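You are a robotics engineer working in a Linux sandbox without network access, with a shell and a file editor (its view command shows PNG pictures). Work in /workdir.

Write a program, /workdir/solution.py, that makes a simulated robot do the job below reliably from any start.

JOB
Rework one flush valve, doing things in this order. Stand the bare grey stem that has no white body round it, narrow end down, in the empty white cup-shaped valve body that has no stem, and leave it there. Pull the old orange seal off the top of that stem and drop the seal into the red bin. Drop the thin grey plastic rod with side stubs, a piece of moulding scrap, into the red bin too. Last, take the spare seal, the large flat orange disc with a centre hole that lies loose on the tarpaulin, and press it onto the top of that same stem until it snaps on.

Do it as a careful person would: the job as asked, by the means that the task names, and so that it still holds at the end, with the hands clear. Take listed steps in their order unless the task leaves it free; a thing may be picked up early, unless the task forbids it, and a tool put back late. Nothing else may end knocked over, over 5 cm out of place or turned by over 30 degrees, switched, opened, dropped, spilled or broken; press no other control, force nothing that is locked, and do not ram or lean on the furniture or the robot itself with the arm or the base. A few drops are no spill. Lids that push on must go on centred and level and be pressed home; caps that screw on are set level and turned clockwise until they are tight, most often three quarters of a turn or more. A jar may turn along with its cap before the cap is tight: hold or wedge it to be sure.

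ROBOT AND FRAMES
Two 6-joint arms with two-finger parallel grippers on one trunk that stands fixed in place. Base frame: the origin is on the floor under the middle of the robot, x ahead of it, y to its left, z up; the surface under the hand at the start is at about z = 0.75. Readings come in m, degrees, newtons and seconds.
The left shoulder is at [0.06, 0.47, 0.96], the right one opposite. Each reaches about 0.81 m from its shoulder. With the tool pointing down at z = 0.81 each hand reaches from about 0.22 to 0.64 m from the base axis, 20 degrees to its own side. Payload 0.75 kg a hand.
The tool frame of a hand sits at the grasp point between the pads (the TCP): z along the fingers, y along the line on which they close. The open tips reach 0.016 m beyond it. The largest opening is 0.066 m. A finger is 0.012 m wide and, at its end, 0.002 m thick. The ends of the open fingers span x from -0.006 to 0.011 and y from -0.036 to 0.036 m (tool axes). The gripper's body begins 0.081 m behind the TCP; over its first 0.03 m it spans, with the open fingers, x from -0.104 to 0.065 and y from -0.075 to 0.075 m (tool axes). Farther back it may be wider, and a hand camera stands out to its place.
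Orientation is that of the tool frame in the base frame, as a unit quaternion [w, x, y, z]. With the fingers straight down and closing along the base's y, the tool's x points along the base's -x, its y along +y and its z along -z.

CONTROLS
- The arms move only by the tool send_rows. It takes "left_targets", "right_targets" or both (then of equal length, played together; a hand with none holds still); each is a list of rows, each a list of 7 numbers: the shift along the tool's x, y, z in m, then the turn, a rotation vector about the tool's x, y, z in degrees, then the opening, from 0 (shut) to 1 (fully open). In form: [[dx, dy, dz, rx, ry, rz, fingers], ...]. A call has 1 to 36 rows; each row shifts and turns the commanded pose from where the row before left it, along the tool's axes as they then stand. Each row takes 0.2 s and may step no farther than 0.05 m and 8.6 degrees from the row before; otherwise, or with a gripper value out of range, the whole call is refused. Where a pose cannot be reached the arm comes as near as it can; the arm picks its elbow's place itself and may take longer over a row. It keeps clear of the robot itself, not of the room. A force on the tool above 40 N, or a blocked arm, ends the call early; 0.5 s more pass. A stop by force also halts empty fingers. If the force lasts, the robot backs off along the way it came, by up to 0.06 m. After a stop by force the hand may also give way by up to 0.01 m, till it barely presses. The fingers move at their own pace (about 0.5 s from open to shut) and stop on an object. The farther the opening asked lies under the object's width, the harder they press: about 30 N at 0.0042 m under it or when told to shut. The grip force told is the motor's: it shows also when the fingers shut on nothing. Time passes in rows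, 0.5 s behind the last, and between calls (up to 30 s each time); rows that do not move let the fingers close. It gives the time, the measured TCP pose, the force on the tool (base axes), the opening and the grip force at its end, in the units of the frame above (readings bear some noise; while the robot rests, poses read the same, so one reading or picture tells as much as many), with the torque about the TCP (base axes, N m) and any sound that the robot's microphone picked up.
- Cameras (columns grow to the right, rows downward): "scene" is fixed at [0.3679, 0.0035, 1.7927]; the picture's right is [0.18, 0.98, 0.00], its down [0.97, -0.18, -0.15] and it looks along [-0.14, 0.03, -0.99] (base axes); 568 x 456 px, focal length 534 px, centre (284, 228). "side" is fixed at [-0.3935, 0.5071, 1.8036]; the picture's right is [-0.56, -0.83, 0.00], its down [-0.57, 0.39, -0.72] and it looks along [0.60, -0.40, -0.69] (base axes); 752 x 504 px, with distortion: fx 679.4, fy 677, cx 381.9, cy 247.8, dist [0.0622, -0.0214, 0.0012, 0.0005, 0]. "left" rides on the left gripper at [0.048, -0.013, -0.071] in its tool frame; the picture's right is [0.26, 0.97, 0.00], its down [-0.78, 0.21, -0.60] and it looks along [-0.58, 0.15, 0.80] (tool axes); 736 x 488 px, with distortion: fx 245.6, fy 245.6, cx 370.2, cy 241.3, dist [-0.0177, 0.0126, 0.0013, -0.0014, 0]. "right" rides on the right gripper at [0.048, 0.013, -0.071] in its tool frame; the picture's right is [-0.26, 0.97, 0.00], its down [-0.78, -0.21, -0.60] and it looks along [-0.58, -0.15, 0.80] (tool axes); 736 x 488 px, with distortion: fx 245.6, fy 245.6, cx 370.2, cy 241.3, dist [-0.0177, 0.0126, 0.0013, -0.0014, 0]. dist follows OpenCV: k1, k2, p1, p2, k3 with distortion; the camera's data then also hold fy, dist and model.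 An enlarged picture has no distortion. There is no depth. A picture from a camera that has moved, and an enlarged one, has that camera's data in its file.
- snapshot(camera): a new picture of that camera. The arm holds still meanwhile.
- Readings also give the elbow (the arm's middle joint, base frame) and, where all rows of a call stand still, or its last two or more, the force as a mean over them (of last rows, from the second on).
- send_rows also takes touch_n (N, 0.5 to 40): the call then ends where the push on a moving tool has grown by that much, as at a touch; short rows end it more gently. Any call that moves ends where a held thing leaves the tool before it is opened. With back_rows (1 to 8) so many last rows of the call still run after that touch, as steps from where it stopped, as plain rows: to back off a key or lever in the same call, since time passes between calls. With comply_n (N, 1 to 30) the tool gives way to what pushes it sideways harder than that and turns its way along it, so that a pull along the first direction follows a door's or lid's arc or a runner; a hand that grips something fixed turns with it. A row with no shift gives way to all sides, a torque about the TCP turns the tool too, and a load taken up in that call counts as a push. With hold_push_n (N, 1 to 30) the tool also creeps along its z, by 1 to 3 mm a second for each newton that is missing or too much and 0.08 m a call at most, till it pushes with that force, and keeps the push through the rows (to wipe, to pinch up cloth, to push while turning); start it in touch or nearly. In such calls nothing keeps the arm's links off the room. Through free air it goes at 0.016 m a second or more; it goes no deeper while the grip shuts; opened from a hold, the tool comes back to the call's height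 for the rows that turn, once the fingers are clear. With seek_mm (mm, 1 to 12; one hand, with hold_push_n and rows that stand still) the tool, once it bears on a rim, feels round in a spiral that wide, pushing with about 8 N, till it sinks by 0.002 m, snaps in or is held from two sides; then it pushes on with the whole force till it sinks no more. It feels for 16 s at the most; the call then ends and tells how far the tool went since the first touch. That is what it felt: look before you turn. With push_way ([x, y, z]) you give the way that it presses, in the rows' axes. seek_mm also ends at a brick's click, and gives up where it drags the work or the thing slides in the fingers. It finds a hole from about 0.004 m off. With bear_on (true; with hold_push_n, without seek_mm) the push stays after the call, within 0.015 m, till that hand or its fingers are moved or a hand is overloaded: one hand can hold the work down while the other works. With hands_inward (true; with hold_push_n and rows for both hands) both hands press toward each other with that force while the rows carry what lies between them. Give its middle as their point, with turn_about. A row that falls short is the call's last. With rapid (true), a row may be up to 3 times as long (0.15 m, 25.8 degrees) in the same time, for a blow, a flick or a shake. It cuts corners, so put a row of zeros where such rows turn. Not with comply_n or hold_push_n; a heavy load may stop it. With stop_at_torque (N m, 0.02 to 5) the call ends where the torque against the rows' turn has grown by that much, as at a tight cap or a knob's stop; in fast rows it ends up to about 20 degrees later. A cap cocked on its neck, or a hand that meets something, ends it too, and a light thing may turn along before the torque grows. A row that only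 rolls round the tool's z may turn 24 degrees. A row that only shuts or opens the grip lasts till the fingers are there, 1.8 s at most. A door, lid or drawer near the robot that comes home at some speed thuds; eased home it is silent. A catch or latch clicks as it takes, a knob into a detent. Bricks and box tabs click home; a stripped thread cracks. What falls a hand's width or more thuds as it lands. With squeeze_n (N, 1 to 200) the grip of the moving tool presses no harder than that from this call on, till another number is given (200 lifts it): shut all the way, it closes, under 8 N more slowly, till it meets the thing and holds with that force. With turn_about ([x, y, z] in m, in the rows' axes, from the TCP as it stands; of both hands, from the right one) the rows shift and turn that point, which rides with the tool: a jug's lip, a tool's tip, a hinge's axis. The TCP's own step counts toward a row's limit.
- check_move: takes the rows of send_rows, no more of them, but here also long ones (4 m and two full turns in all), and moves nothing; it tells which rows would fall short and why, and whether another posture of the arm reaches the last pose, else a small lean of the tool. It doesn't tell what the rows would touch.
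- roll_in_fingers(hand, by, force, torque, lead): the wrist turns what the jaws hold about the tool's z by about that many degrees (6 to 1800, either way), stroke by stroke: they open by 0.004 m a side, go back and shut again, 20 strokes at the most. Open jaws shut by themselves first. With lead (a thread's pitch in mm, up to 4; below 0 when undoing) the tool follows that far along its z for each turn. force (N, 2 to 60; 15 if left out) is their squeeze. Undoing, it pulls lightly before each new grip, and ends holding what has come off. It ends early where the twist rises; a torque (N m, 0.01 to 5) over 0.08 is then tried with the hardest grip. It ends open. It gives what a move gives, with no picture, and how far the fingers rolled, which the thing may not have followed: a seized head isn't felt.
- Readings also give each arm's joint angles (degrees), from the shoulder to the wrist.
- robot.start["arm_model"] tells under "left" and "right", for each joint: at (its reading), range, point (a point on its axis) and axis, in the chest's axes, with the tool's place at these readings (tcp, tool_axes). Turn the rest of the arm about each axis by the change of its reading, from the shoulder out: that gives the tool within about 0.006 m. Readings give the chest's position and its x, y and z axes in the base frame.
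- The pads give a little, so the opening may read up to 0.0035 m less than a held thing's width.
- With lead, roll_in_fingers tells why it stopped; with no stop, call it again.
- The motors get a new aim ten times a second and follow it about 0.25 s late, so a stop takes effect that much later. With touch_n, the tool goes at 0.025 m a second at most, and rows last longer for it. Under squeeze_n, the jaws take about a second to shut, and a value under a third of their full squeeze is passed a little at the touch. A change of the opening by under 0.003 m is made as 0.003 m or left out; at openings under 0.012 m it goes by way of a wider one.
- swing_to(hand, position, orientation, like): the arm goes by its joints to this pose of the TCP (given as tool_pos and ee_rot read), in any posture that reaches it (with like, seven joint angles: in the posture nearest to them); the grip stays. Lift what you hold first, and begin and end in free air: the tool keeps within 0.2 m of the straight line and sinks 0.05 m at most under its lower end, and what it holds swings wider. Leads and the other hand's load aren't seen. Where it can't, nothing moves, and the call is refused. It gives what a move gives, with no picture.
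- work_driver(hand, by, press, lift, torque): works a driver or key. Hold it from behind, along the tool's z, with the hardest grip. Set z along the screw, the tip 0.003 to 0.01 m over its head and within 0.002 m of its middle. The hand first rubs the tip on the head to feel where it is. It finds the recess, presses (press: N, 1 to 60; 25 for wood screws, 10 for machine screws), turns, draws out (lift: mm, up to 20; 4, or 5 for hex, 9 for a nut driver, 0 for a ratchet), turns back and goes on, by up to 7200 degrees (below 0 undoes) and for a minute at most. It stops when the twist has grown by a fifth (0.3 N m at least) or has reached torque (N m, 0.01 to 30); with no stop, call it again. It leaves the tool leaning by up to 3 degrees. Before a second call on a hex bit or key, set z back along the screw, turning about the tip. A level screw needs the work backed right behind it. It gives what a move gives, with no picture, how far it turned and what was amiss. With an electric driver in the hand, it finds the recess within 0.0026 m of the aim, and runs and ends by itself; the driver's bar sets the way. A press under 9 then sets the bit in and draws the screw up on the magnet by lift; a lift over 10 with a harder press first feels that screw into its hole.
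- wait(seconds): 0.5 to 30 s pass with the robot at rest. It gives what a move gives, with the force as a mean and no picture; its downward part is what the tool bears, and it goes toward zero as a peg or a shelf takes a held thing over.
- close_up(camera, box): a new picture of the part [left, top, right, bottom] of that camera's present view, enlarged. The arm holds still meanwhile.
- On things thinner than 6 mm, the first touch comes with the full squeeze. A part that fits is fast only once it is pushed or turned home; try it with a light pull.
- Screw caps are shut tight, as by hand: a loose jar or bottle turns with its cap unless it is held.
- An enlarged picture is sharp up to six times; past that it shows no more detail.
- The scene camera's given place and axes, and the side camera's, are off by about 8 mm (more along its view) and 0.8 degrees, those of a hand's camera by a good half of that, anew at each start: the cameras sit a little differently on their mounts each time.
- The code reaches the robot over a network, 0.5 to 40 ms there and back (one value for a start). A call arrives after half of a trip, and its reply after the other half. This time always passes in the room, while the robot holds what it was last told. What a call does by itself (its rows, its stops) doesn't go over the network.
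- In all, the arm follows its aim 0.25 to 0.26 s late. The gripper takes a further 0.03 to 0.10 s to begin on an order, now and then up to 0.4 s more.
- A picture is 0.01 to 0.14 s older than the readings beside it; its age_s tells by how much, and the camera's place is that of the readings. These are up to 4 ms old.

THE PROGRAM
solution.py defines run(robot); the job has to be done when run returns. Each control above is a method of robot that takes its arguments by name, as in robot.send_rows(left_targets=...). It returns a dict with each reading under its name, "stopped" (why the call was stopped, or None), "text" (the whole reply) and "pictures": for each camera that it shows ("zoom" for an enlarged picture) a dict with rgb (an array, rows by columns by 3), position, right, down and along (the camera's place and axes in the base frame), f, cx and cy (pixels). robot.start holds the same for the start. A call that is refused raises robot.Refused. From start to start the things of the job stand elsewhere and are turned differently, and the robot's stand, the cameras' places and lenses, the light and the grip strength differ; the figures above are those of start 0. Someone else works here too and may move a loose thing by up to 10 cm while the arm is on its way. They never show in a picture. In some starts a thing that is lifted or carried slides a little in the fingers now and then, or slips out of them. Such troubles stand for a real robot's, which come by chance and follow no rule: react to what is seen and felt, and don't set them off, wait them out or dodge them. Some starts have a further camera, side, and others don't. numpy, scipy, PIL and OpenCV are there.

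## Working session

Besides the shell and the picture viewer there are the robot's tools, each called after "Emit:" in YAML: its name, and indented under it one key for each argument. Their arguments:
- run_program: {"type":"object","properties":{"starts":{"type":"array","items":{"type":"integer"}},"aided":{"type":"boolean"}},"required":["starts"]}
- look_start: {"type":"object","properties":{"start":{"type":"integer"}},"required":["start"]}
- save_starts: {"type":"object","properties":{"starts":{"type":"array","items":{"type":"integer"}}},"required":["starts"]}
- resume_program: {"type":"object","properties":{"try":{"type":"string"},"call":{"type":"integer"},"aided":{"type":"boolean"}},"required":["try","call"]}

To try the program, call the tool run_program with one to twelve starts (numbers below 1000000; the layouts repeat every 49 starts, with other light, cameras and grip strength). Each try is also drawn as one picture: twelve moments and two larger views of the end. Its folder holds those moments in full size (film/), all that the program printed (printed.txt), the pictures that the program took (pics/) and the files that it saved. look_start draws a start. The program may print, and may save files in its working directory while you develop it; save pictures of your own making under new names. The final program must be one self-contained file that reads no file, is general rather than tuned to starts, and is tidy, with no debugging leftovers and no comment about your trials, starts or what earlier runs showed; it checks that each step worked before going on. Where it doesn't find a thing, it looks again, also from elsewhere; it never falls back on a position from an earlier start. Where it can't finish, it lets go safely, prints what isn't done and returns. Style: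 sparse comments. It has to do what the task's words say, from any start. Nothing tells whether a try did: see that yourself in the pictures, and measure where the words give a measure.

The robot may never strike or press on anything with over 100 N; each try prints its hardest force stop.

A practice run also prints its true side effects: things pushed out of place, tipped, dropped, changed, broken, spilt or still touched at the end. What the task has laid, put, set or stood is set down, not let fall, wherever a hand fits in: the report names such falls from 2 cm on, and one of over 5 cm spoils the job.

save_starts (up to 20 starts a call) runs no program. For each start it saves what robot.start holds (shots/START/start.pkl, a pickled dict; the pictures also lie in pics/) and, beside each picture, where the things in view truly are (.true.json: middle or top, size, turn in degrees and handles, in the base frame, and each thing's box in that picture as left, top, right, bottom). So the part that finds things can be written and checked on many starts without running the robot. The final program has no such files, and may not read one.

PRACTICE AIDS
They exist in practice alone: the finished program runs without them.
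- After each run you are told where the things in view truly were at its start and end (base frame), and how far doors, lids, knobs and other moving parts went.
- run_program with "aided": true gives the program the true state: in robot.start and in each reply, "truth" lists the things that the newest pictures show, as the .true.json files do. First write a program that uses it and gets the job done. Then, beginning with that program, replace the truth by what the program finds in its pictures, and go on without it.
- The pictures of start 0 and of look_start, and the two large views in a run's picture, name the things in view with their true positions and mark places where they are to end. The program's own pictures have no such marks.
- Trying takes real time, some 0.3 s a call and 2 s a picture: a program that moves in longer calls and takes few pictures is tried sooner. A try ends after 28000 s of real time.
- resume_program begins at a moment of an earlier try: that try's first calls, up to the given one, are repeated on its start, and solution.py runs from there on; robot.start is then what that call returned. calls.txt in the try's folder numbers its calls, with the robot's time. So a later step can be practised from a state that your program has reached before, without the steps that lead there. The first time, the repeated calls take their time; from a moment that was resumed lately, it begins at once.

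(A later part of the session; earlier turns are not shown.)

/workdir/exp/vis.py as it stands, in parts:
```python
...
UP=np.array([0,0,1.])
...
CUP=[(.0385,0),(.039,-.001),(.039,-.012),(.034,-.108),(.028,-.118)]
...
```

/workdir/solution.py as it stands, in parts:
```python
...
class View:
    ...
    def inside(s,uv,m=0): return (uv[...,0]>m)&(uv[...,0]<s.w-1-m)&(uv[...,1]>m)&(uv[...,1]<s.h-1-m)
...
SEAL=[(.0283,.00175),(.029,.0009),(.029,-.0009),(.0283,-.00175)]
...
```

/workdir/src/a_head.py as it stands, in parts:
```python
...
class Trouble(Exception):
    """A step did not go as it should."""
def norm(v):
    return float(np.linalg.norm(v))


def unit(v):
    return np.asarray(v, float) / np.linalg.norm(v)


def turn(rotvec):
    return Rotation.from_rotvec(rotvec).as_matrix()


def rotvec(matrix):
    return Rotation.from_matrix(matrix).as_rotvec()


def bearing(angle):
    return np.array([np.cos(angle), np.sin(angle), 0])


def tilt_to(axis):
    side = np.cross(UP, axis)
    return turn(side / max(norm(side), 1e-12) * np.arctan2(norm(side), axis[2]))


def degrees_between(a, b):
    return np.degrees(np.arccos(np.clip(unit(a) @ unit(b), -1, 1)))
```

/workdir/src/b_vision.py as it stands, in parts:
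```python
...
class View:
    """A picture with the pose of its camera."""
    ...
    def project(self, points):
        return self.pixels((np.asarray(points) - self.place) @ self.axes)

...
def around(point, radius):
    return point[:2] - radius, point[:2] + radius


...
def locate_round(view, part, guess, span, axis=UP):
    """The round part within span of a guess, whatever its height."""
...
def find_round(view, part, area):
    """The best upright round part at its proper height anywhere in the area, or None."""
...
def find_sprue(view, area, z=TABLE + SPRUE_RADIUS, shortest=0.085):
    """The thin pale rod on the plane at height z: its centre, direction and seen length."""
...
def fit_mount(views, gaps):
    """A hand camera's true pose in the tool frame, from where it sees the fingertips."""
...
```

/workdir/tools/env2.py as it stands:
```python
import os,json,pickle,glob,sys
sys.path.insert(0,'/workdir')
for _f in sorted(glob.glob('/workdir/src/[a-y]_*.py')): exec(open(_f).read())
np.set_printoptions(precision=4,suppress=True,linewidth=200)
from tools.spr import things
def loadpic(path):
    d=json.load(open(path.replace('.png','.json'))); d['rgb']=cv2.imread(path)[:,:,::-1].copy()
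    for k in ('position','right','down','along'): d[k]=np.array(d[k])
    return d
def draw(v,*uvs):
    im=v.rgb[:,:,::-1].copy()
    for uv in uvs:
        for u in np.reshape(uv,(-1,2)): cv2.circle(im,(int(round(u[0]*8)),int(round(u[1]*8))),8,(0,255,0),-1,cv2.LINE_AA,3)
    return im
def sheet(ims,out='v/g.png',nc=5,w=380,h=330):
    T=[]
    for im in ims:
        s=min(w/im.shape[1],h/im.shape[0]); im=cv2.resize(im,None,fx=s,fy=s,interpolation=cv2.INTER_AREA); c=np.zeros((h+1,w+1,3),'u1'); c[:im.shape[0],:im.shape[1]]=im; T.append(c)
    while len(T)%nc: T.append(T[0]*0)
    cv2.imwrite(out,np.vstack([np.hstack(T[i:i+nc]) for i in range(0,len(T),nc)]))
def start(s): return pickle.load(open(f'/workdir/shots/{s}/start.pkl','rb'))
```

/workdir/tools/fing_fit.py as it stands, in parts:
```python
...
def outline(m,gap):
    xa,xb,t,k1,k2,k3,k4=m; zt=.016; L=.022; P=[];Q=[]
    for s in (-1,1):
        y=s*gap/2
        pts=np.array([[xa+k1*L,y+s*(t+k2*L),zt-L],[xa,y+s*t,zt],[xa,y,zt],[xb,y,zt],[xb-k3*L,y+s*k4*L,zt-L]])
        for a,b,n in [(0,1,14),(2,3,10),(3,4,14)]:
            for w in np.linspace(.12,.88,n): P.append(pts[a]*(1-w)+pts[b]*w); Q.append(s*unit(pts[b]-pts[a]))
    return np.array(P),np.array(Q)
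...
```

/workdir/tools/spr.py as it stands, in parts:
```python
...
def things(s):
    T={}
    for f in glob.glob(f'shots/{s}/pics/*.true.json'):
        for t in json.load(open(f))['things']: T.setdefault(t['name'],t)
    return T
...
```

```bash
cd /workdir; cat > src/c_hand.py <<'EOF'

# ---------------------------------------------------------------- moving

UPPER_ARM, FOREARM, WRIST, CRANK = 0.3058, 0.30, 0.20, 11.23
STRETCH = 0.57
PAD = np.array([0.003, 0, 0])
TIP, FULL_GAP = 0.016, 0.066


def tool(heading, pitch):
    """Tool axes that lean from straight down toward a heading (radians) by pitch (degrees)."""
    return turn(heading * UP) @ turn([0, -np.radians(pitch), 0]) @ np.diag([-1.0, 1, -1])


def posture(shoulder, place, axes):
    """Where elbow and wrist lie for a tool pose, and how far the arm is stretched and bent."""
    wrist = place - WRIST * axes[:, 2]
    span = wrist - shoulder
    out, stretch = unit(span * FLAT), norm(span)
    cosine = (stretch ** 2 + UPPER_ARM ** 2 - FOREARM ** 2) / (2 * stretch * UPPER_ARM)
    upper = np.arctan2(span @ out, span[2]) - np.arccos(min(cosine, 1))
    elbow = shoulder + UPPER_ARM * (np.sin(upper) * out + np.cos(upper) * UP)
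    hinge = np.cross(wrist - elbow, axes[:, 2])
    return SimpleNamespace(
        wrist=wrist, elbow=elbow, stretch=stretch, heading=np.arctan2(out[1], out[0]),
        upper=np.degrees(upper), lower=degrees_between(wrist - elbow, UP),
        bend=degrees_between(wrist - elbow, axes[:, 2]),
        twist=degrees_between(hinge, np.cross(UP, out)), roll=degrees_between(hinge, axes[:, 1]))


class Hand:
    """One arm. Its joints stick and sag, so exact moves go in short steps against the readings."""

    def __init__(self, robot, side):
        self.robot, self.side, self.heard = robot, side, ""
        start = robot.start
        self.shoulder = np.add(start["chest position"], start["arm_model"][side]["point"][1])
        self.picture = start["pictures"][side]
        self.read(start)
        self.aim, self.aim_axes = self.place, self.read_axes
        self.opening = min(1.0, self.gap / FULL_GAP)
        self.lean = np.eye(3)
        camera = View(self.picture)
        self.mount = SimpleNamespace(axes=self.axes.T @ camera.axes, fit=0,
                                     place=self.axes.T @ (camera.place - self.place))

    def read(self, reply):
        w, x, y, z = reply[self.side + "_ee_rot"]
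        self.read_axes = Rotation.from_quat([x, y, z, w]).as_matrix()
        self.place = np.array(reply[self.side + "_tool_pos"])
        self.force = np.array(reply[self.side + "_contact_force"])
        self.gap = reply[self.side + "_finger_gap"]
        self.reply = reply

    @property
    def axes(self):
        """The true tool axes: the read ones, put right by what the camera saw of level things."""
        return self.lean @ self.read_axes

    @property
    def holding(self):
        return self.opening == 0 and self.gap > 0.001

    def heading(self, point):
        return np.arctan2(point[1] - self.shoulder[1], point[0] - self.shoulder[0])

    def stretch(self, place, axes):
        return posture(self.shoulder, place, axes).stretch

    def send(self, rows):
        for first in range(0, len(rows), 36):
            reply = self.robot.send_rows(**{self.side + "_targets": rows[first:first + 36]})
            self.read(reply)
            self.heard += "".join(line for line in reply["text"].splitlines() if line.startswith("heard"))
            if reply["stopped"]:
                self.aim, self.aim_axes = self.place, self.read_axes
                raise Trouble(f"the {self.side} arm stopped: {reply['stopped']}")

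    def command(self, aim, aim_axes, step=0.03):
        shift, spin = aim - self.aim, rotvec(self.aim_axes.T @ aim_axes)
        count = int(max(norm(shift) / step, np.degrees(norm(spin)) / 6)) + 1
        rows = []
        for _ in range(count):
            rows.append([*map(float, self.aim_axes.T @ shift / count),
                         *map(float, np.degrees(spin) / count), float(self.opening)])
            self.aim_axes = self.aim_axes @ turn(spin / count)
        self.aim = np.array(aim, float)
        self.send(rows)

    def move(self, place, axes=None, step=0.03):
        self.command(place, self.aim_axes if axes is None else self.lean.T @ axes, step)

    def nudge(self, shift, axes=None):
        spin = np.zeros(3) if axes is None else rotvec(axes @ self.axes.T)
        self.command(self.aim + shift, turn(0.6 * spin) @ self.aim_axes, 0.012)
        if norm(self.aim - self.place) > 0.075:
            raise Trouble(f"the {self.side} arm does not follow")

    def track(self, place, axes, step=0.008, slack=0.0012):
        """Follow a straight line in steps and come to rest within slack of its end."""
        start = self.place
        count = int(norm(place - start) / step) + 1
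        for i in range(1, count + 16):
            error = start + (place - start) * min(1, i / count) - self.place
            if i > count:
                near = abs(error) < slack
                if near.all() and norm(rotvec(axes @ self.axes.T)) < 0.012:
                    return
                error = error * np.where(near, 0.4, 1)
            self.nudge(error, axes)

    def bear_down(self, contact, axes, force, until=None):
        """Sink onto what lies at the contact point and push; returns the unloaded force reading."""
        free = self.force[2]
        for _ in range(60):
            height = self.place[2] - contact[2]
            if height > 0.006:
                free = max(free, self.force[2]) if self.force[2] < 16 else free
            free = max(free, 4)
            if self.force[2] > free + force or norm(self.force) > 37 or (until and until in self.heard):
                return free
            if height < -0.025:
                break
            steer = 0.7 if self.force[2] < free + 3 else 0
            self.nudge(steer * (contact - self.place) * FLAT - np.clip(height / 3, 0.002, 0.008) * UP,
                       axes if steer else None)
        raise Trouble("nothing was felt under the hand")

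    def ease(self):
        """Take a downward push off without lifting."""
        for _ in range(20):
            if self.force[2] < 6:
                return
            self.nudge(np.clip(0.0004 * self.force[2], 0.002, 0.008) * UP)

    def swing(self, place, axes):
        """Go by the joints, which may carry the wrist through its straight position."""
        axes = self.lean.T @ axes
        arm = posture(self.shoulder, place, axes)
        like = [np.degrees(arm.heading) * (-1 if self.side == "left" else 1), arm.upper - CRANK, 0,
                arm.lower - arm.upper + CRANK, 0, degrees_between(axes[:, 2], UP) - arm.lower, 0]
        x, y, z, w = map(float, Rotation.from_matrix(axes).as_quat())
        self.read(self.robot.swing_to(hand=self.side, position=[*map(float, place)],
                                      orientation=[w, x, y, z], like=[*map(float, like)]))
        self.aim, self.aim_axes = np.array(place), axes

    def fingers(self, opening):
        self.opening = opening
        self.send([[0, 0, 0, 0, 0, 0, float(opening)]] * 4)

    def view(self, picture, place=None, axes=None):
        place, axes = (self.place, self.axes) if place is None else (place, axes)
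        return View(picture, axes @ self.mount.axes, place + axes @ self.mount.place)

    def look(self):
        return self.view(self.robot.snapshot(camera=self.side)["pictures"][self.side])

    def zoom(self, point, radius):
        whole = self.view(self.picture)
        ray = unit(point - whole.place)
        across = unit(np.cross(ray, whole.axes[:, 1]))
        a = np.linspace(0, 2 * np.pi, 13)[:, None]
        uv = whole.project(point + radius * (np.cos(a) * across + np.sin(a) * np.cross(ray, across)))
        low = np.clip(uv.min(0), 0, whole.size - 40)
        high = np.clip(uv.max(0), low + 40, whole.size)
        box = [int(v) for v in (*low, *high)]
        return self.view(self.robot.close_up(camera=self.side, box=box)["pictures"]["zoom"])

    def locate(self, part, guess, span, least=0.6, axis=UP, level=True):
        """A round part near the guess. One that stands level also shows how the hand leans."""
        depth = part.outline[-1][1]
        view = self.zoom(guess + 0.35 * depth * UP, span + part.outline[1][0] - 0.2 * depth + 0.003)
        found = locate_round(view, part, guess, span, axis)
        if found is None or found.fit < least or degrees_between(found.axis, axis) > (9 if level else 30):
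            return None
        if level:
            correction = tilt_to(found.axis).T
            self.lean = correction @ self.lean
            found.centre = self.place + correction @ (found.centre - self.place)
        return found

    def calibrate(self):
        left = self.picture["cx"] - (140 if self.side == "left" else 160)
        box = [int(left), int(self.picture["cy"] - 141), int(left + 300), int(self.picture["cy"] + 59)]
        views, gaps = [], []
        for opening in (0.3, 1):
            self.fingers(opening)
            view = View(self.robot.close_up(camera=self.side, box=box)["pictures"]["zoom"])
            view.axes, view.place = self.read_axes.T @ view.axes, self.read_axes.T @ (view.place - self.place)
            views.append(view)
            gaps.append(self.gap)
        self.mount = max(self.mount, fit_mount(views, gaps), key=lambda mount: mount.fit)

EOF
cat > src/d_plan.py <<'EOF'

# ---------------------------------------------------------------- keeping clear

CLEAR_HEIGHT = 1.06
STAND_FRONT, STAND_TOP = 0.18, 0.825


def box_points(x, y, z):
    ranges = [np.linspace(low, high, int((high - low) / 0.025) + 2) for low, high in (x, y, z)]
    return np.array(list(product(*ranges)))


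HAND_BODY = np.concatenate([
    box_points((-0.033, 0.033), (-0.076, 0.076), (-0.112, -0.068)),
    box_points((0.030, 0.065), (-0.028, 0.005), (-0.088, -0.060)),
    box_points((-0.112, -0.040), (-0.024, 0.024), (-0.148, -0.090)),
    box_points((-0.032, 0.032), (-0.032, 0.032), (-0.225, -0.112))])


def finger_points(gap):
    return np.array([(0.003 + x * width, side * (gap / 2 + thickness), z)
                     for x, side in product((-1, 1), repeat=2)
                     for z, width, thickness in ((TIP, 0.006, 0.002), (-0.006, 0.012, 0.011),
                                                 (-0.03, 0.02, 0.022), (-0.058, 0.029, 0.028))])


def beyond(*overhangs):
    """Signed distance from a solid, given how far points lie outside each pair of its faces."""
    overhangs = np.array(overhangs)
    return np.linalg.norm(np.maximum(overhangs, 0), axis=0) + np.minimum(overhangs.max(0), 0)


def off_segment(points, a, b):
    points, a, b = points * FLAT, a * FLAT, b * FLAT
    share = np.clip((points - a) @ (b - a) / max((b - a) @ (b - a), 1e-9), 0, 1)
    return np.linalg.norm(points - a - share[..., None] * (b - a), axis=-1)


class Room:
    """What an arm has to keep clear of: the robot's stand, the bin and the valve."""

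    def __init__(self, reject_bin, valve, shift=np.zeros(3)):
        self.bin, self.bin_axes = reject_bin.centre + shift * FLAT, turn(reject_bin.yaw * UP)
        self.valve = valve + shift * FLAT

    def off_bin(self, points):
        local = (points - self.bin) @ self.bin_axes
        return beyond(*(abs(local[..., k]) - BIN_SIZE[k] / 2 for k in (0, 1)), local[..., 2] - BIN_SIZE[2])

    def distance(self, points):
        out, height = np.linalg.norm((points - self.valve) * FLAT, axis=-1), points[..., 2] - TABLE
        return np.min([self.off_bin(points), beyond(points[..., 0] - STAND_FRONT, points[..., 2] - STAND_TOP),
                       beyond(out - 0.039, height - CUP.height), beyond(out - 0.03, height - 0.24)], axis=0)

    def clearance(self, hand, place, axes, gap):
        """The hand's and forearm's least distance from things; -1 where the arm can't take the pose."""
        arm = posture(hand.shoulder, place, axes)
        if arm.stretch > STRETCH + 0.01 or not 20 < arm.bend < 118 or arm.twist > 70 or arm.roll > 145:
            return -1
        forearm = np.linspace(arm.wrist, arm.elbow, 12)
        body = np.r_[HAND_BODY, finger_points(gap)] @ axes.T + place
        return min(self.distance(body).min(), self.distance(forearm).min() - 0.033)

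    def way_in(self, hand, place, axes, gap):
        """The best point at a clear height from which a straight move leads to the pose."""
        def worth(entry):
            least = min(self.clearance(hand, p, axes, gap) for p in np.linspace(place, entry, 7))
            return min(least, 0.035) - 0.05 * norm((entry - place) * FLAT), least, entry

        above = place * FLAT + (CLEAR_HEIGHT - 0.02) * UP
        entries = [above] + [above + far * bearing(k * np.pi / 6)
                             for far in (0.05, 0.1, 0.16) for k in range(12)]
        return max(map(worth, entries), key=lambda option: option[0])[1:]

    def choose(self, hand, grasps):
        """The grasp that best joins ease (a low cost) with clearance, and its way in."""
        def worth(grasp):
            return 40 * min(grasp.clearance, 0.03) - grasp.cost - 3 * (grasp.clearance < 0.008)

        for grasp in grasps:
            grasp.clearance = self.clearance(hand, grasp.place, grasp.axes, grasp.gap)
        best = None
        for grasp in sorted(grasps, key=worth, reverse=True)[:25]:
            if best is not None and worth(grasp) <= worth(best):
                break
            least, grasp.entry = self.way_in(hand, grasp.place + 0.03 * UP, grasp.axes, grasp.gap)
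            grasp.clearance = min(grasp.clearance, least)
            best = grasp if best is None else max(best, grasp, key=worth)
        best.worth = worth(best)
        return best


def table_grasp(point, axes, gap, cost):
    """The pose in which the fingertips' lowest corners touch the table either side of a point."""
    slope = -axes[2, 0]
    corner = np.array([PAD[0] + 0.003 * np.clip(10 * slope, -1, 1), 0, TIP])
    return SimpleNamespace(offset=0.002 * abs(slope) * UP - axes @ corner, axes=axes, gap=gap, cost=cost,
                           place=point * FLAT + (TABLE + 0.002 * abs(slope)) * UP - axes @ corner)


def disc_grasps(hand, centre):
    return [table_grasp(centre, tool(hand.heading(centre) + np.radians(swivel), pitch), FULL_GAP,
                        (pitch / 22) ** 2 + abs(swivel) / 300)
            for swivel in range(-135, 136, 15) for pitch in range(-25, 26, 5)]


def rod_grasps(rod, room):
    """Grasps across the rod; one set askew swings it square as the fingers shut."""
    grasps = []
    for along, flip, skew, pitch in product((0, -0.02, 0.02, -0.034, 0.034), (0, np.pi),
                                            (0, -20, 20, -35, 35, -50, 50, -62, 62), range(-45, 46, 9)):
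        spin = np.radians(skew)
        point = rod.centre + along * rod.axis
        ends = point + np.outer([-0.05 - along, 0.05 - along], turn(spin * UP) @ rod.axis)
        if skew and room.distance(ends).min() < 0.008:
            continue
        heading = np.arctan2(rod.axis[1], rod.axis[0]) + flip + spin
        gap = min(FULL_GAP, (0.026 + 0.008 * abs(np.sin(spin))) / np.cos(spin))
        grasp = table_grasp(point, tool(heading, pitch), gap,
                            (pitch / 50) ** 2 + (skew / 55) ** 2 + (along / 0.055) ** 2)
        grasp.along = along * rod.axis
        grasps.append(grasp)
    return grasps


def work_spot(room, left, right, loose):
    """The handiest place for the valve that both hands reach, past the loose things (point, radius)."""
    def cost(spot):
        reach = norm((spot - right.shoulder) * FLAT)
        total = norm(spot - room.valve) + 8 * max(0, reach - 0.725) + 8 * max(0, 0.6 - reach)
        total += 3 * max(0, norm((spot - left.shoulder) * FLAT) - 0.53) + 8 * max(0, 0.25 - spot[0])
        total += 3 * max(0, 0.14 - room.off_bin(spot * FLAT + TABLE * UP))
        brush = [0.05 + radius - off_segment(point, room.valve, spot) for point, radius in loose]
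        crowd = [0.12 - norm((point - spot) * FLAT) for point, _ in loose]
        return total + (8 * max([0] + brush) + 0.7 * max([0] + crowd)) * (norm(spot - room.valve) > 0)

    return min((room.valve + far * bearing(k * np.pi / 18)
                for far in np.arange(0, 0.22, 0.01) for k in range(36)), key=cost)

EOF
cat > tools/t_plan.py <<'EOF'
exec(open('/workdir/tools/env2.py').read())
import time
L=SimpleNamespace(shoulder=np.array([.06,.47,.96])); L.heading=lambda p: np.arctan2(p[1]-.47,p[0]-.06); R=SimpleNamespace(shoulder=np.array([.06,-.47,.96]))
for s in range(49):
    T=things(s); S=np.array(T['orange seal']['centre']); C=S+[-.08,.14,0]; P=S+[.07,.12,-.233]
    b=SimpleNamespace(centre=np.array(T['reject bin']['centre'])*FLAT+TABLE*UP,yaw=0)
    rod=SimpleNamespace(centre=np.array(T['plastic sprue']['centre']),axis=bearing(np.radians(T['plastic sprue']['yaw'])))
    t=time.time(); W=work_spot(Room(b,C),L,R,[(P,.029)]+[(rod.centre+k*rod.axis,.005) for k in np.linspace(-.05,.05,5)])
    out=f'{s:2d} C{C[:2]} d{np.round((W-C)[:2]*1e3)} R{norm((W-R.shoulder)*FLAT):.3f} push{min(off_segment(rod.centre+k*rod.axis,C,W) for k in np.linspace(-.05,.05,11))*1e3:4.0f}'
    for V in (W,C):
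        room=Room(b,V); g=room.choose(L,rod_grasps(rod,room)); h=room.choose(L,disc_grasps(L,P))
        out+=f' | rod {g.clearance*1e3:3.0f} c{g.cost:.1f} disc {h.clearance*1e3:3.0f} c{h.cost:.1f} e{norm((h.entry-h.place)*FLAT)*100:2.0f}'
    print(out,f'{time.time()-t:.1f}s')
EOF
OMP_NUM_THREADS=1 python3 tools/t_plan.py
```

```text
 0 C[0.35 0.27] d[-24. -66.] R0.725 push 111 | rod  -4 c0.0 disc  73 c0.0 e 0 | rod  29 c0.7 disc  30 c0.1 e 5 1.0s
 1 C[0.35 0.27] d[ 34. -94.] R0.723 push  78 | rod  27 c0.0 disc  32 c0.1 e 0 | rod  27 c0.0 disc  30 c0.1 e 5 1.2s
 2 C[0.35 0.27] d[ 109. -130.] R0.729 push  55 | rod  31 c0.0 disc  26 c0.5 e 0 | rod  12 c0.2 disc  30 c0.1 e 5 1.1s
 3 C[0.35 0.22] d[-23. -19.] R0.722 push 144 | rod  13 c0.3 disc  47 c0.0 e 5 | rod  28 c0.6 disc  31 c0.2 e 5 1.1s
 4 C[0.35 0.27] d[-12. -69.] R0.726 push  55 | rod  -4 c0.3 disc  62 c0.0 e 0 | rod  26 c0.2 disc  30 c0.1 e 5 1.0s
 5 C[0.35 0.27] d[-24. -66.] R0.725 push 171 | rod -41 c0.0 disc  73 c0.0 e 0 | rod -41 c0.0 disc  30 c0.1 e 5 0.8s
 6 C[0.35 0.22] d[-26. -15.] R0.725 push  96 | rod  16 c0.0 disc  47 c0.0 e 5 | rod  30 c0.1 disc  31 c0.2 e 5 1.1s
 7 C[0.35 0.22] d[  5. -30.] R0.723 push 110 | rod  33 c0.0 disc  33 c0.0 e 5 | rod  33 c0.0 disc  31 c0.2 e 5 1.1s
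 8 C[0.45 0.22] d[-45. -54.] R0.724 push  98 | rod  13 c0.8 disc  49 c0.2 e10 | rod  36 c0.4 disc  16 c0.6 e10 1.0s
 9 C[0.35 0.22] d[-10. -28.] R0.719 push 126 | rod   9 c0.0 disc  44 c0.0 e 5 | rod   9 c0.0 disc  31 c0.2 e 5 1.0s
10 C[0.4  0.27] d[-132.  -48.] R0.723 push  53 | rod  36 c0.4 disc 108 c0.0 e 5 | rod  29 c0.4 disc  24 c0.5 e 5 1.0s
11 C[0.35 0.22] d[-26. -15.] R0.725 push  56 | rod  26 c0.6 disc  47 c0.0 e 5 | rod  22 c0.2 disc  31 c0.2 e 5 1.1s
12 C[0.4  0.17] d[0. 0.] R0.725 push 209 | rod  20 c0.1 disc  27 c0.4 e16 | rod  20 c0.1 disc  27 c0.4 e16 1.0s
13 C[0.35 0.27] d[-24. -66.] R0.725 push 129 | rod  14 c0.7 disc  73 c0.0 e 0 | rod  21 c0.8 disc  30 c0.1 e 5 1.1s
14 C[0.35 0.27] d[ 34. -94.] R0.723 push  79 | rod  22 c0.2 disc  32 c0.1 e 0 | rod  22 c0.2 disc  30 c0.1 e 5 1.2s
15 C[0.35 0.22] d[-26. -15.] R0.725 push  79 | rod  11 c0.6 disc  47 c0.0 e 5 | rod  28 c0.7 disc  31 c0.2 e 5 1.0s
16 C[0.45 0.22] d[-118.  -21.] R0.722 push  52 | rod  24 c0.4 disc  67 c0.2 e10 | rod  31 c0.1 disc  16 c0.6 e10 1.1s
17 C[0.4  0.17] d[0. 0.] R0.725 push 151 | rod  32 c0.3 disc  27 c0.4 e16 | rod  32 c0.3 disc  27 c0.4 e16 1.0s
18 C[0.35 0.22] d[-23. -19.] R0.722 push 134 | rod  26 c0.0 disc  47 c0.0 e 5 | rod  31 c0.0 disc  31 c0.2 e 5 1.2s
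19 C[0.35 0.22] d[-23. -19.] R0.722 push 171 | rod  11 c0.7 disc  47 c0.0 e 5 | rod  11 c0.7 disc  31 c0.2 e 5 1.1s
20 C[0.4  0.17] d[0. 0.] R0.725 push 103 | rod  27 c0.3 disc  27 c0.4 e16 | rod  27 c0.3 disc  27 c0.4 e16 1.0s
21 C[0.35 0.27] d[-61. -51.] R0.726 push  84 | rod  15 c0.2 disc  89 c0.0 e 0 | rod  36 c0.1 disc  30 c0.1 e 5 1.2s
22 C[0.35 0.27] d[-87. -50.] R0.719 push  61 | rod  25 c0.4 disc 105 c0.0 e 0 | rod  30 c0.4 disc  30 c0.1 e 5 1.2s
23 C[0.45 0.22] d[-45. -54.] R0.724 push 129 | rod  30 c0.3 disc  49 c0.2 e10 | rod  29 c0.2 disc  16 c0.6 e10 1.1s
24 C[0.4  0.27] d[-104.  -60.] R0.720 push  93 | rod  18 c0.1 disc 100 c0.0 e 5 | rod  25 c0.3 disc  24 c0.5 e 5 1.1s
25 C[0.35 0.22] d[-23. -19.] R0.722 push 148 | rod  14 c0.4 disc  47 c0.0 e 5 | rod  14 c0.4 disc  31 c0.2 e 5 1.0s
26 C[0.35 0.27] d[-24. -66.] R0.725 push  67 | rod   0 c0.3 disc  73 c0.0 e 0 | rod  28 c0.1 disc  30 c0.1 e 5 1.1s
27 C[0.45 0.22] d[-45. -54.] R0.724 push 170 | rod  26 c0.3 disc  49 c0.2 e10 | rod  26 c0.3 disc  16 c0.6 e10 1.1s
28 C[0.35 0.22] d[-26. -15.] R0.725 push  88 | rod  28 c0.1 disc  47 c0.0 e 5 | rod  32 c0.1 disc  31 c0.2 e 5 1.3s
29 C[0.35 0.22] d[-23. -19.] R0.722 push 137 | rod  20 c0.1 disc  47 c0.0 e 5 | rod  23 c0.1 disc  31 c0.2 e 5 1.2s
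30 C[0.35 0.22] d[-49.  -9.] R0.723 push  55 | rod  18 c0.4 disc  60 c0.0 e 5 | rod  27 c0.3 disc  31 c0.2 e 5 1.2s
31 C[0.35 0.22] d[-38. -14.] R0.722 push  56 | rod  24 c0.4 disc  55 c0.0 e 5 | rod  27 c0.3 disc  31 c0.2 e 5 1.2s
32 C[0.4  0.22] d[  0. -50.] R0.725 push 114 | rod  13 c0.1 disc  36 c0.0 e10 | rod  28 c0.3 disc  27 c0.5 e10 1.2s
33 C[0.35 0.22] d[-26. -15.] R0.725 push  65 | rod  13 c0.0 disc  47 c0.0 e 5 | rod  24 c0.0 disc  31 c0.2 e 5 1.2s
34 C[0.35 0.22] d[  5. -30.] R0.723 push 102 | rod  11 c0.2 disc  33 c0.0 e 5 | rod   9 c0.0 disc  31 c0.2 e 5 1.2s
35 C[0.4  0.22] d[-32. -38.] R0.721 push 131 | rod  21 c0.0 disc  48 c0.0 e10 | rod  21 c0.0 disc  27 c0.5 e10 1.2s
36 C[0.35 0.22] d[-26. -15.] R0.725 push  59 | rod   8 c0.6 disc  47 c0.0 e 5 | rod  16 c1.0 disc  31 c0.2 e 5 1.1s
37 C[0.45 0.22] d[-45. -54.] R0.724 push 133 | rod  29 c0.3 disc  49 c0.2 e10 | rod  45 c0.2 disc  16 c0.6 e10 1.2s
38 C[0.35 0.22] d[  5. -30.] R0.723 push 100 | rod  12 c0.3 disc  33 c0.0 e 5 | rod  25 c0.1 disc  31 c0.2 e 5 1.1s
39 C[0.35 0.27] d[-24. -66.] R0.725 push  82 | rod  11 c1.5 disc  73 c0.0 e 0 | rod  33 c0.3 disc  30 c0.1 e 5 1.2s
40 C[0.35 0.22] d[-23. -19.] R0.722 push 146 | rod  16 c0.3 disc  47 c0.0 e 5 | rod  20 c0.3 disc  31 c0.2 e 5 1.2s
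41 C[0.35 0.22] d[-23. -19.] R0.722 push 161 | rod  10 c0.3 disc  47 c0.0 e 5 | rod  10 c0.3 disc  31 c0.2 e 5 1.1s
42 C[0.35 0.22] d[-26. -15.] R0.725 push  66 | rod  15 c0.4 disc  47 c0.0 e 5 | rod  27 c0.7 disc  31 c0.2 e 5 1.1s
43 C[0.35 0.22] d[-23. -19.] R0.722 push 137 | rod  24 c0.1 disc  47 c0.0 e 5 | rod  24 c0.1 disc  31 c0.2 e 5 1.1s
44 C[0.35 0.27] d[-24. -66.] R0.725 push 135 | rod -14 c0.3 disc  73 c0.0 e 0 | rod  18 c1.1 disc  30 c0.1 e 5 1.1s
45 C[0.35 0.27] d[-24. -66.] R0.725 push 105 | rod   3 c0.3 disc  73 c0.0 e 0 | rod  24 c0.7 disc  30 c0.1 e 5 1.2s
46 C[0.35 0.22] d[  5. -30.] R0.723 push  64 | rod   9 c0.4 disc  33 c0.0 e 5 | rod  23 c0.0 disc  31 c0.2 e 5 1.0s
47 C[0.4  0.17] d[0. 0.] R0.725 push 139 | rod  36 c0.1 disc  27 c0.4 e16 | rod  36 c0.1 disc  27 c0.4 e16 1.1s
48 C[0.35 0.22] d[-23. -19.] R0.722 push 183 | rod  -7 c0.6 disc  47 c0.0 e 5 | rod  11 c1.3 disc  31 c0.2 e 5 0.9s
```

```bash
cd /workdir; cat > src/e_job.py <<'EOF'

# ---------------------------------------------------------------- the job

CARRY_HEIGHT = TABLE + 0.385
SEAL_OVER_RIM = SEAL.height - CUP.height
SEAL_OVER_FLANGE = SEAL.height - FLANGE.height
FLOAT_UNDER_SEAL = 0.056

FINDERS = {
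    "stem": lambda view: find_round(view, SEAL, BENCH),
    "cup": lambda view: find_round(view, CUP, BENCH),
    "spare": lambda view: find_round(view, SPARE, BENCH),
    "sprue": lambda view: find_sprue(view, BENCH),
    "bin": find_bin,
}


def need(found, what):
    if not found:
        raise Trouble(what)
    return found


class Job:
    def __init__(self, robot):
        self.robot = robot
        self.left, self.right = Hand(robot, "left"), Hand(robot, "right")
        self.seen = {}
        self.home = None

    # -- getting about and looking

    def rise(self, hand, height=CLEAR_HEIGHT):
        """Go up to a clear height, drawing the arm in where it is too stretched for that."""
        if hand.place[2] < height - 0.02:
            place = hand.place * FLAT + height * UP
            while hand.stretch(place, hand.axes) > STRETCH:
                place = place - 0.01 * bearing(hand.heading(place))
            hand.move(place + 0.01 * UP)

    def park(self, hand):
        self.rise(hand)
        heading = -0.15 * np.sign(hand.shoulder[1])
        pitch = degrees_between(hand.axes[:, 2], -UP) if hand.holding else 5
        hand.move(hand.shoulder * FLAT + 0.25 * bearing(heading) + (CARRY_HEIGHT + 0.01) * UP,
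                  tool(heading, pitch), step=0.04)

    def views(self):
        self.park(self.left)
        for camera in ("scene", "side"):
            if camera in self.robot.start["pictures"]:
                yield View(self.robot.snapshot(camera=camera)["pictures"][camera])
        if not self.left.holding:
            for x, y in ((0.36, 0.22), (0.28, 0.1), (0.46, 0.36)):
                place = np.array([x, y, 1.17])
                self.left.move(place, tool(self.left.heading(place), 12), step=0.04)
                yield self.left.look()

    def survey(self, *names, also=()):
        """Find the named things, from other viewpoints too if need be."""
        for name in names:
            self.seen.pop(name, None)
        for count, view in enumerate(self.views()):
            for name in names + (also if count == 0 else ()):
                if name not in names or name not in self.seen:
                    found = FINDERS[name](view)
                    if found:
                        self.seen[name] = found
            if all(name in self.seen for name in names):
                return [self.seen[name] for name in names]
        raise Trouble("can't find the " + " and the ".join(n for n in names if n not in self.seen))

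    def pitch_for(self, point, least=10):
        hand = self.left
        for pitch in range(least, 55, 5):
            axes = tool(hand.heading(point), pitch)
            if max(hand.stretch(point + up * UP - back * axes[:, 2], axes)
                   for up, back in ((0.02, 0), (0.02, 0.07))) < STRETCH:
                break
        return pitch

    def hover(self, part, guess, axes):
        """Look at the stem's top from just above it."""
        hand = self.left
        self.rise(hand)
        hand.move(guess - 0.07 * axes[:, 2] + (0.02 + SEAL.height - part.height) * UP, axes)
        return need(hand.locate(part, guess, 0.045), "the stem is not where it was")

    def grip_top(self, part, guess, axes):
        """Take the standing stem by the rim of its seal or flange."""
        hand = self.left
        found = self.hover(part, guess, axes)
        for back, slack in ((0.05, 0.002), (0.027, 0.0012)):
            hand.track(found.centre - axes @ (PAD + [0, 0, back]), axes, 0.015, slack)
            found = need(hand.locate(part, found.centre, 0.012), "the stem has moved")
        hand.track(found.centre - axes @ PAD, axes, 0.006, 0.001 + 0.001 * UP)
        hand.fingers(0)
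        need(0.05 < hand.gap < 0.061, "the stem is not in the fingers")
        return found.centre

    def let_go_top(self):
        hand = self.left
        hand.fingers(1)
        hand.track(hand.place - 0.035 * hand.axes[:, 2] + 0.015 * UP, hand.axes, 0.008, 0.006)

    def held_seal(self, offset, axis):
        """Centre and axis of the seal in the left hand, in tool axes."""
        hand = self.left
        need(hand.holding and hand.gap > 0.045, "the seal has left the fingers")
        found = need(hand.locate(SEAL, hand.place + hand.axes @ offset, 0.012, 0.5, hand.axes @ axis, False),
                     "the seal is not seen in the fingers")
        return hand.axes.T @ (found.centre - hand.place), hand.axes.T @ found.axis

    # -- step 1

    def stand_stem(self):
        hand = self.left
        stem, cup = self.survey("stem", "cup", also=("bin", "spare", "sprue"))
        if norm((stem.centre - cup.centre) * FLAT) > 0.035:
            pitch, lifted = self.plan_lift(stem.centre, cup.centre)
            rim = self.look_at_cup(cup.centre, pitch, 0)
            lean = hand.lean
            self.grip_top(SEAL, stem.centre, tool(hand.heading(stem.centre), pitch))
            axis = hand.axes.T @ UP
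            hand.move(hand.place + 0.035 * UP, step=0.01)
            hand.move(lifted, step=0.02)
            again = self.look_at_cup(rim, pitch, 0.09)
            if norm(again - rim) > 0.02:
                rim, lean = again, hand.lean
            hand.lean = lean
            self.insert(rim, axis, pitch)
            self.let_go_top()
            stem = SimpleNamespace(centre=rim + SEAL_OVER_RIM * UP)
        self.top = self.check_seated(SEAL, stem.centre)

    def plan_lift(self, stem, cup):
        """The least pitch at which the stem can be lifted without brushing the cup."""
        hand = self.left
        for pitch in range(self.pitch_for(stem + 0.015 * bearing(hand.heading(stem))), 60, 5):
            lifted = stem * FLAT + CARRY_HEIGHT * UP
            while hand.stretch(lifted, tool(hand.heading(stem), pitch)) > STRETCH:
                lifted = lifted - 0.01 * bearing(hand.heading(stem))
            if off_segment(cup, stem, lifted) > min(0.085, norm((cup - stem) * FLAT) - 0.005):
                break
        return pitch, lifted

    def look_at_cup(self, guess, pitch, aside):
        hand = self.left
        heading = hand.heading(guess)
        axes, height = tool(heading, pitch), CARRY_HEIGHT if aside else CLEAR_HEIGHT
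        corners = guess + box_points((-0.045, 0.045), (-0.045, 0.045), (-0.11, 0))
        for back in np.arange(0, 0.25, 0.02):
            place = guess * FLAT + height * UP - back * bearing(heading) + aside * bearing(heading + np.pi / 2)
            view = hand.view(hand.picture, place, axes)
            if view.inside(view.project(corners)).all():
                break
        hand.move(place, axes, step=0.02 if aside else 0.03)
        rim = need(hand.locate(CUP, guess, 0.04, 0.45), "the cup is not where it was").centre
        if not aside:
            hand.track(place + (rim - guess) * FLAT, axes, 0.03, 0.006)
            rim = need(hand.locate(CUP, rim, 0.012), "the cup has moved").centre
        return rim

    def insert(self, rim, axis, pitch):
        hand = self.left
        axes, seat = tool(hand.heading(rim), pitch), rim + SEAL_OVER_RIM * UP
        hand.move(seat * FLAT + CARRY_HEIGHT * UP, axes, step=0.02)
        offset, seen_axis = self.held_seal(PAD, axis)
        if degrees_between(axis, seen_axis) > 3:
            axis = seen_axis
        axes = tilt_to(axes @ axis).T @ axes
        place = seat - axes @ offset
        hand.track(place + 0.14 * UP, axes, 0.015, 0.0015 + 0.005 * UP)
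        hand.track(place + 0.04 * UP, axes, 0.015, 0.0015 + 0.005 * UP)
        free = hand.bear_down(place, axes, 6)
        for k in range(24):
            if hand.place[2] < place[2] + 0.005:
                break
            wobble = (0.002 + 0.0004 * k) * bearing(k * np.pi / 3)
            hand.nudge((place + wobble - hand.place) * FLAT - 0.002 * UP * (hand.force[2] < free + 10))
        need(hand.place[2] < place[2] + 0.005, "the stem does not go home in the cup")
        hand.ease()

    def check_seated(self, part, guess):
        """The stem's top, once it is seen to stand at full depth in the cup."""
        hand = self.left
        top = self.hover(part, guess, tool(hand.heading(guess), self.pitch_for(guess, 5))).centre
        rise = part.height - CUP.height
        rim = need(hand.locate(CUP, top - rise * UP, 0.012, 0.3, level=False), "the cup is not under the stem")
        need(norm(top - rise * UP - rim.centre) < 0.02, "the stem does not stand in the cup")
        return top

    # -- step 2

    def slide_valve(self, part, top, spot):
        """Lead the cup along the table by the stem that stands in it."""
        hand = self.left
        middle = (top + spot) / 2
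        axes = tool(hand.heading(middle), max(self.pitch_for(top), self.pitch_for(spot)))
        top = self.grip_top(part, top, axes)
        shift = (spot - top) * FLAT
        hand.track(hand.place + 0.003 * UP, axes, slack=0.002 - 0.001 * UP)
        hand.track(hand.place + shift, axes, 0.005, 0.002)
        hand.bear_down(hand.place - 0.003 * UP, axes, 3)
        hand.ease()
        self.let_go_top()
        return self.check_seated(part, top + shift)

    def hold_float(self, top):
        hand = self.right
        heading = hand.heading(top)

        def pose(back):
            axes = tool(hand.heading(top), 82)
            return (top - FLOAT_UNDER_SEAL * UP - axes @ PAD
                    - back * (bearing(hand.heading(top)) - 0.3 * UP)), axes

        hand.move(top - 0.3 * bearing(heading) + 0.1 * UP, tool(heading, 35), step=0.04)
        hand.swing(*pose(0.15))
        hand.move(*pose(0.11))
        for back, span in ((0.075, 0.06), (0.05, 0.02), (0.038, 0.012)):
            top = need(hand.locate(SEAL_FROM_BELOW, top, span, 0.35), "the right hand can't see the stem").centre
            hand.track(*pose(back), 0.012, 0.0015 + 0.006 * UP)
        hand.track(*pose(0.004), 0.007, 0.002 + 0.006 * UP)
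        hand.fingers(0)
        need(0.047 < hand.gap < 0.056, "the right hand has missed the float")

    def withdraw_right(self):
        hand = self.right
        if degrees_between(hand.axes[:, 2], -UP) > 60:
            back = -bearing(hand.heading(hand.place))
            hand.ease()
            hand.fingers(1)
            height = hand.place[2]
            for _ in range(6):
                hand.nudge(0.01 * back + np.clip(height + 0.004 - hand.place[2], 0, 0.012) * UP)
            hand.move(hand.aim + 0.07 * back + 0.06 * UP)
            heading = hand.heading(hand.place)
            hand.swing(hand.shoulder * FLAT + 0.42 * bearing(heading) + 1.1 * UP, tool(heading, 30))
        self.park(hand)

    def pull_seal(self):
        left, right = self.left, self.right
        top = self.top
        if self.home is None:
            self.home = top
        loose = [(self.seen["spare"].centre, 0.03)] if "spare" in self.seen else []
        if "sprue" in self.seen:
            rod = self.seen["sprue"]
            loose += [(rod.centre + s * rod.axis, 0.005) for s in np.linspace(-0.05, 0.05, 5)]
        spot = work_spot(Room(self.seen["bin"], top), left, right, loose)
        if norm(spot - top) > 0.015:
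            top = self.slide_valve(SEAL, top, spot)
        facing = right.heading(top) - np.pi
        heading = min(left.heading(top), facing + np.radians(42))
        top = self.top = self.grip_top(SEAL, top, tool(heading, self.pitch_for(top)))
        self.hold_float(top)
        left.read(right.reply)
        left.heard, seal_start, float_start = "", left.place[2], right.place[2]
        right.nudge(-0.03 * UP)
        for _ in range(40):
            left.nudge(0.003 * UP)
            right.read(left.reply)
            if "pop" in left.heard or left.place[2] - seal_start > 0.008:
                break
            if right.place[2] > float_start + 0.001 and norm(right.force) < 34:
                right.nudge(-0.006 * UP)
        need("pop" in left.heard, "the old seal does not come off")
        left.track(left.place + 0.03 * UP, left.axes, 0.01, 0.01)
        self.rise(left, CLEAR_HEIGHT + 0.03)
        self.withdraw_right()
        self.held_seal(PAD, left.axes.T @ UP)
        self.drop_in_bin()

    def drop_in_bin(self):
        hand, reject_bin = self.left, self.seen["bin"]
        towards = unit((hand.shoulder - reject_bin.centre) * FLAT)
        target = reject_bin.centre + 0.035 * towards + (BIN_SIZE[2] + 0.055) * UP
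        for pitch in range(25, 60, 5):
            axes = tool(hand.heading(target), pitch)
            if hand.stretch(target, axes) < STRETCH:
                break
        entry = target * FLAT + (CLEAR_HEIGHT + 0.02) * UP
        while hand.stretch(entry, axes) > STRETCH:
            entry = entry + 0.01 * towards
        self.rise(hand, CLEAR_HEIGHT + 0.02)
        hand.move(entry, axes)
        hand.move(target + 0.008 * UP)
        need(hand.holding, "the fingers are empty")
        hand.fingers(1)
        hand.move(entry + 0.02 * UP)

    def slide_home(self):
        top = self.check_seated(FLANGE, self.top - SEAL_OVER_FLANGE * UP)
        if norm((top - self.home) * FLAT) > 0.018:
            top = self.slide_valve(FLANGE, top, self.home - SEAL_OVER_FLANGE * UP)
        self.flange = top

    # -- step 3

    def enter(self, grasp, height):
        hand = self.left
        hand.opening = grasp.gap / FULL_GAP
        hand.move(grasp.entry + 0.01 * UP, grasp.axes)
        low = grasp.place + 0.03 * UP
        share = np.clip((height - 0.03) / (grasp.entry[2] - low[2]), 0, 1)
        hand.track(low + share * (grasp.entry - low), grasp.axes, 0.02, 0.005)

    def leave(self, grasp):
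        hand = self.left
        hand.ease()
        hand.track(hand.place + 0.03 * UP, grasp.axes, 0.008, 0.01)
        hand.track(grasp.entry, grasp.axes, 0.02, 0.015)

    def locate_sprue(self, rod, span):
        hand = self.left
        view = hand.zoom(rod.centre, 0.06 + span)
        found = need(find_sprue(view, around(rod.centre, 0.06 + span), rod.centre[2], 0.06),
                     "the sprue is not where it was")
        found.axis = found.axis * np.sign(found.axis @ rod.axis)
        if found.length > 0.088:
            found.centre = view.place + (found.centre - view.place) * SPRUE_LENGTH / found.length
        else:
            found.centre = found.centre + found.axis * ((rod.centre - found.centre) @ found.axis)
        need(norm(found.centre - rod.centre) < span and degrees_between(found.axis, rod.axis) < 10,
             "the sprue has moved")
        return found

    def bin_sprue(self):
        hand = self.left
        first, cup, reject_bin = self.survey("sprue", "cup", "bin")
        place = first.centre * FLAT + CLEAR_HEIGHT * UP
        while hand.stretch(place, tool(hand.heading(place), 0)) > STRETCH:
            place = place - 0.01 * bearing(hand.heading(place))
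        hand.move(place, tool(hand.heading(place), 0))
        rod = self.locate_sprue(first, 0.045)
        room = Room(reject_bin, cup.centre, rod.centre - first.centre)
        grasp = room.choose(hand, rod_grasps(rod, room))
        need(grasp.clearance > 0, "there is no room to take the sprue")
        self.enter(grasp, 0.08)
        for height, span in ((0.035, 0.025), (0.018, 0.012)):
            rod = self.locate_sprue(rod, span)
            place = rod.centre + grasp.along - SPRUE_RADIUS * UP + grasp.offset
            hand.track(place + height * UP, grasp.axes, 0.012, 0.002 + 0.003 * UP)
        hand.bear_down(place, grasp.axes, 5)
        hand.fingers(0)
        self.leave(grasp)
        need(hand.holding, "the sprue is not in the fingers")
        self.drop_in_bin()

    # -- step 4

    def pick_disc(self, guess, room):
        hand = self.left
        grasp = room.choose(hand, disc_grasps(hand, guess))
        need(grasp.clearance > 0, "there is no room to take the seal")
        self.enter(grasp, 0.12)
        centre = guess
        for height, span, slack in ((0.06, 0.045, 0.003), (0.03, 0.015, 0.002), (0.016, 0.01, 0.001)):
            centre = need(hand.locate(SPARE, centre, span), "the seal is not where it was").centre
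            place = centre - SPARE.height * UP + grasp.offset
            hand.track(place + height * UP, grasp.axes, 0.012, slack + 0.003 * UP)
        hand.bear_down(place, grasp.axes, 5)
        hand.fingers(0)
        held = hand.axes.T @ (centre - hand.place), hand.axes.T @ UP
        self.leave(grasp)
        return self.held_seal(*held)

    def fit_spare(self):
        hand = self.left
        spare, cup = self.survey("spare", "cup")
        offset, axis = self.pick_disc(spare.centre, Room(self.seen["bin"], cup.centre))
        flange = self.flange
        heading = hand.heading(flange)
        axes = tilt_to(tool(heading, 0) @ axis).T @ tool(heading, 0)
        self.rise(hand, CLEAR_HEIGHT + 0.02)
        for aside, span in ((0.0, 0.03), (0.0, 0.012)):
            place = flange + (SEAL_OVER_FLANGE + 0.045) * UP + 0.045 * bearing(heading) - axes @ offset
            hand.move(place + 0.01 * UP, axes) if span > 0.02 else None
            hand.track(place, axes, 0.015, 0.003)
            flange = need(hand.locate(FLANGE, flange, span), "the stem is not where it was").centre
        offset, axis = self.held_seal(offset, axis)
        axes = tilt_to(axes @ axis).T @ axes
        place = flange + SEAL_OVER_FLANGE * UP - axes @ offset
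        hand.track(place + 0.025 * UP, axes, 0.01, 0.001 + 0.004 * UP)
        hand.track(place + 0.012 * UP, axes, 0.005, 0.0007 + 0.003 * UP)
        hand.heard = ""
        hand.bear_down(place, axes, 30, until="click")
        hand.ease()
        self.let_go_top()
        self.check_seated(SEAL, flange + SEAL_OVER_FLANGE * UP)

    def prepare(self):
        for hand in (self.right, self.left):
            hand.calibrate()
            self.park(hand)
            if hand.mount.fit < 0.8:
                hand.calibrate()


def run(robot):
    job = Job(robot)
    job.prepare()
    for step in (job.stand_stem, job.pull_seal, job.slide_home, job.bin_sprue, job.fit_spare):
        step()
    job.park(job.left)
EOF
cat > src/z_debug.py <<'EOF'

# ---- development tracing
np.set_printoptions(precision=4, suppress=True, linewidth=220)
TR = {}
def _t(h): return f"{h.reply['time']:6.1f} {h.side[0].upper()}"
def _mm(v): return np.round(np.asarray(v) * 1e3, 1)
_read = Hand.read
def read(s, o):
    _read(s, o)
    for t in o.get("truth") or []: TR[t["name"]] = t
    if "text" in o:
        for l in o["text"].split("\n"):
            if l.startswith("heard") or (o["stopped"] and not l.startswith(("left", "right", "chest", "time"))): print(_t(s), "  TEXT", l)
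Hand.read = read
def wrap(cls, name, after):
    f = getattr(cls, name)
    def g(s, *a, **k):
        r = f(s, *a, **k); after(s, r, *a, **k); return r
    setattr(cls, name, g)
def truth(robot):
    o = robot.snapshot(camera="side" if "side" in robot.start["pictures"] else "scene")
    for t in o.get("truth") or []: TR[t["name"]] = t
    if o.get("truth"): print("         truth", *[f"{k}{TR[n]['centre']}/{TR[n]['tilt']}" for k, n in (("stem", "pull-out valve stem"), ("cup", "take-apart flush valve"), ("old", "orange seal"), ("spare", "spare seal"), ("rod", "plastic sprue")) if n in TR])
def pname(p): return [k for k in ("SEAL", "SEAL_FROM_BELOW", "SPARE", "FLANGE", "CUP") if globals()[k] is p][0]
wrap(Hand, "locate", lambda s, r, part, guess, *a, **k: print(_t(s), "locate", pname(part), *((r.centre, "d", _mm(r.centre - guess), "n", np.degrees(r.axis[:2]).round(1), f"fit {r.fit:.2f}") if r else ("NONE", guess))))
wrap(Hand, "track", lambda s, r, place, *a, **k: print(_t(s), "track", place, "err", _mm(s.place - place), "off", _mm(s.aim - s.place), "F", s.force))
wrap(Hand, "fingers", lambda s, r, g: print(_t(s), "fingers", g, s.gap))
wrap(Hand, "bear_down", lambda s, r, c, *a, **k: print(_t(s), "bear", "at", _mm(s.place - c), "free", r, "F", s.force, "off", _mm(s.aim - s.place)))
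wrap(Hand, "ease", lambda s, r: print(_t(s), "ease", s.place, "F", s.force))
wrap(Hand, "calibrate", lambda s, r: print(_t(s), "mount", s.mount.place, round(s.mount.fit, 2)))
wrap(Hand, "swing", lambda s, r, *a: print(_t(s), "swing", s.place, s.reply[s.side + "_joint angles"]))
wrap(Job, "survey", lambda s, r, *a, **k: print(_t(s.left), "survey", *[f"{n}{s.seen[n].centre}" for n in s.seen]))
wrap(Job, "locate_sprue", lambda s, r, rod, *a: print(_t(s.left), "sprue", r.centre, "d", _mm(r.centre - rod.centre), f"len {r.length:.4f} ang {degrees_between(r.axis, rod.axis):.1f}"))
wrap(Room, "choose", lambda s, r, h, *a: print(_t(h), "grasp", f"clear {r.clearance:.3f} cost {r.cost:.2f} gap {r.gap:.3f} z", r.axes[:, 2], "y", r.axes[:, 1], "entry", _mm(r.entry - r.place)))
if DEBUG_TRUTH:
    for _n in ("insert", "slide_valve", "hold_float", "withdraw_right", "check_seated", "leave"):
        wrap(Job, _n, lambda s, r, *a, **k: truth(s.robot))
_run = run
def run(robot):
    import sys, traceback, builtins
    class Tee:
        def __init__(s): s.f = open("trace.txt", "w"); s.last = []
        def write(s, t): s.f.write(t); s.f.flush(); s.last.append(t)
        def flush(s): pass
    out, sys.stdout = sys.stdout, Tee()
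    try: _run(robot)
    except Exception: print(traceback.format_exc())
    finally:
        t, sys.stdout = sys.stdout, out
        L = "".join(t.last).strip().split("\n")
        print("\n".join([l for l in L if l.startswith(("trouble", "Not", "Done"))] + L[-2:])[-900:])
EOF
cat > mk.sh <<'EOF'
#!/bin/bash
# ./mk.sh [final|truth|trace] [extra.py]
cd /workdir
cat src/[a-y]_*.py > solution.py
if [ "$1" != final ]; then
  [ "$1" = truth ] && echo "DEBUG_TRUTH = True" >> solution.py || echo "DEBUG_TRUTH = False" >> solution.py
  [ -n "$2" ] && cat $2 >> solution.py
  cat src/z_debug.py >> solution.py
fi
python3 -m py_compile solution.py
EOF
./mk.sh truth
```

```text
(no output)
```

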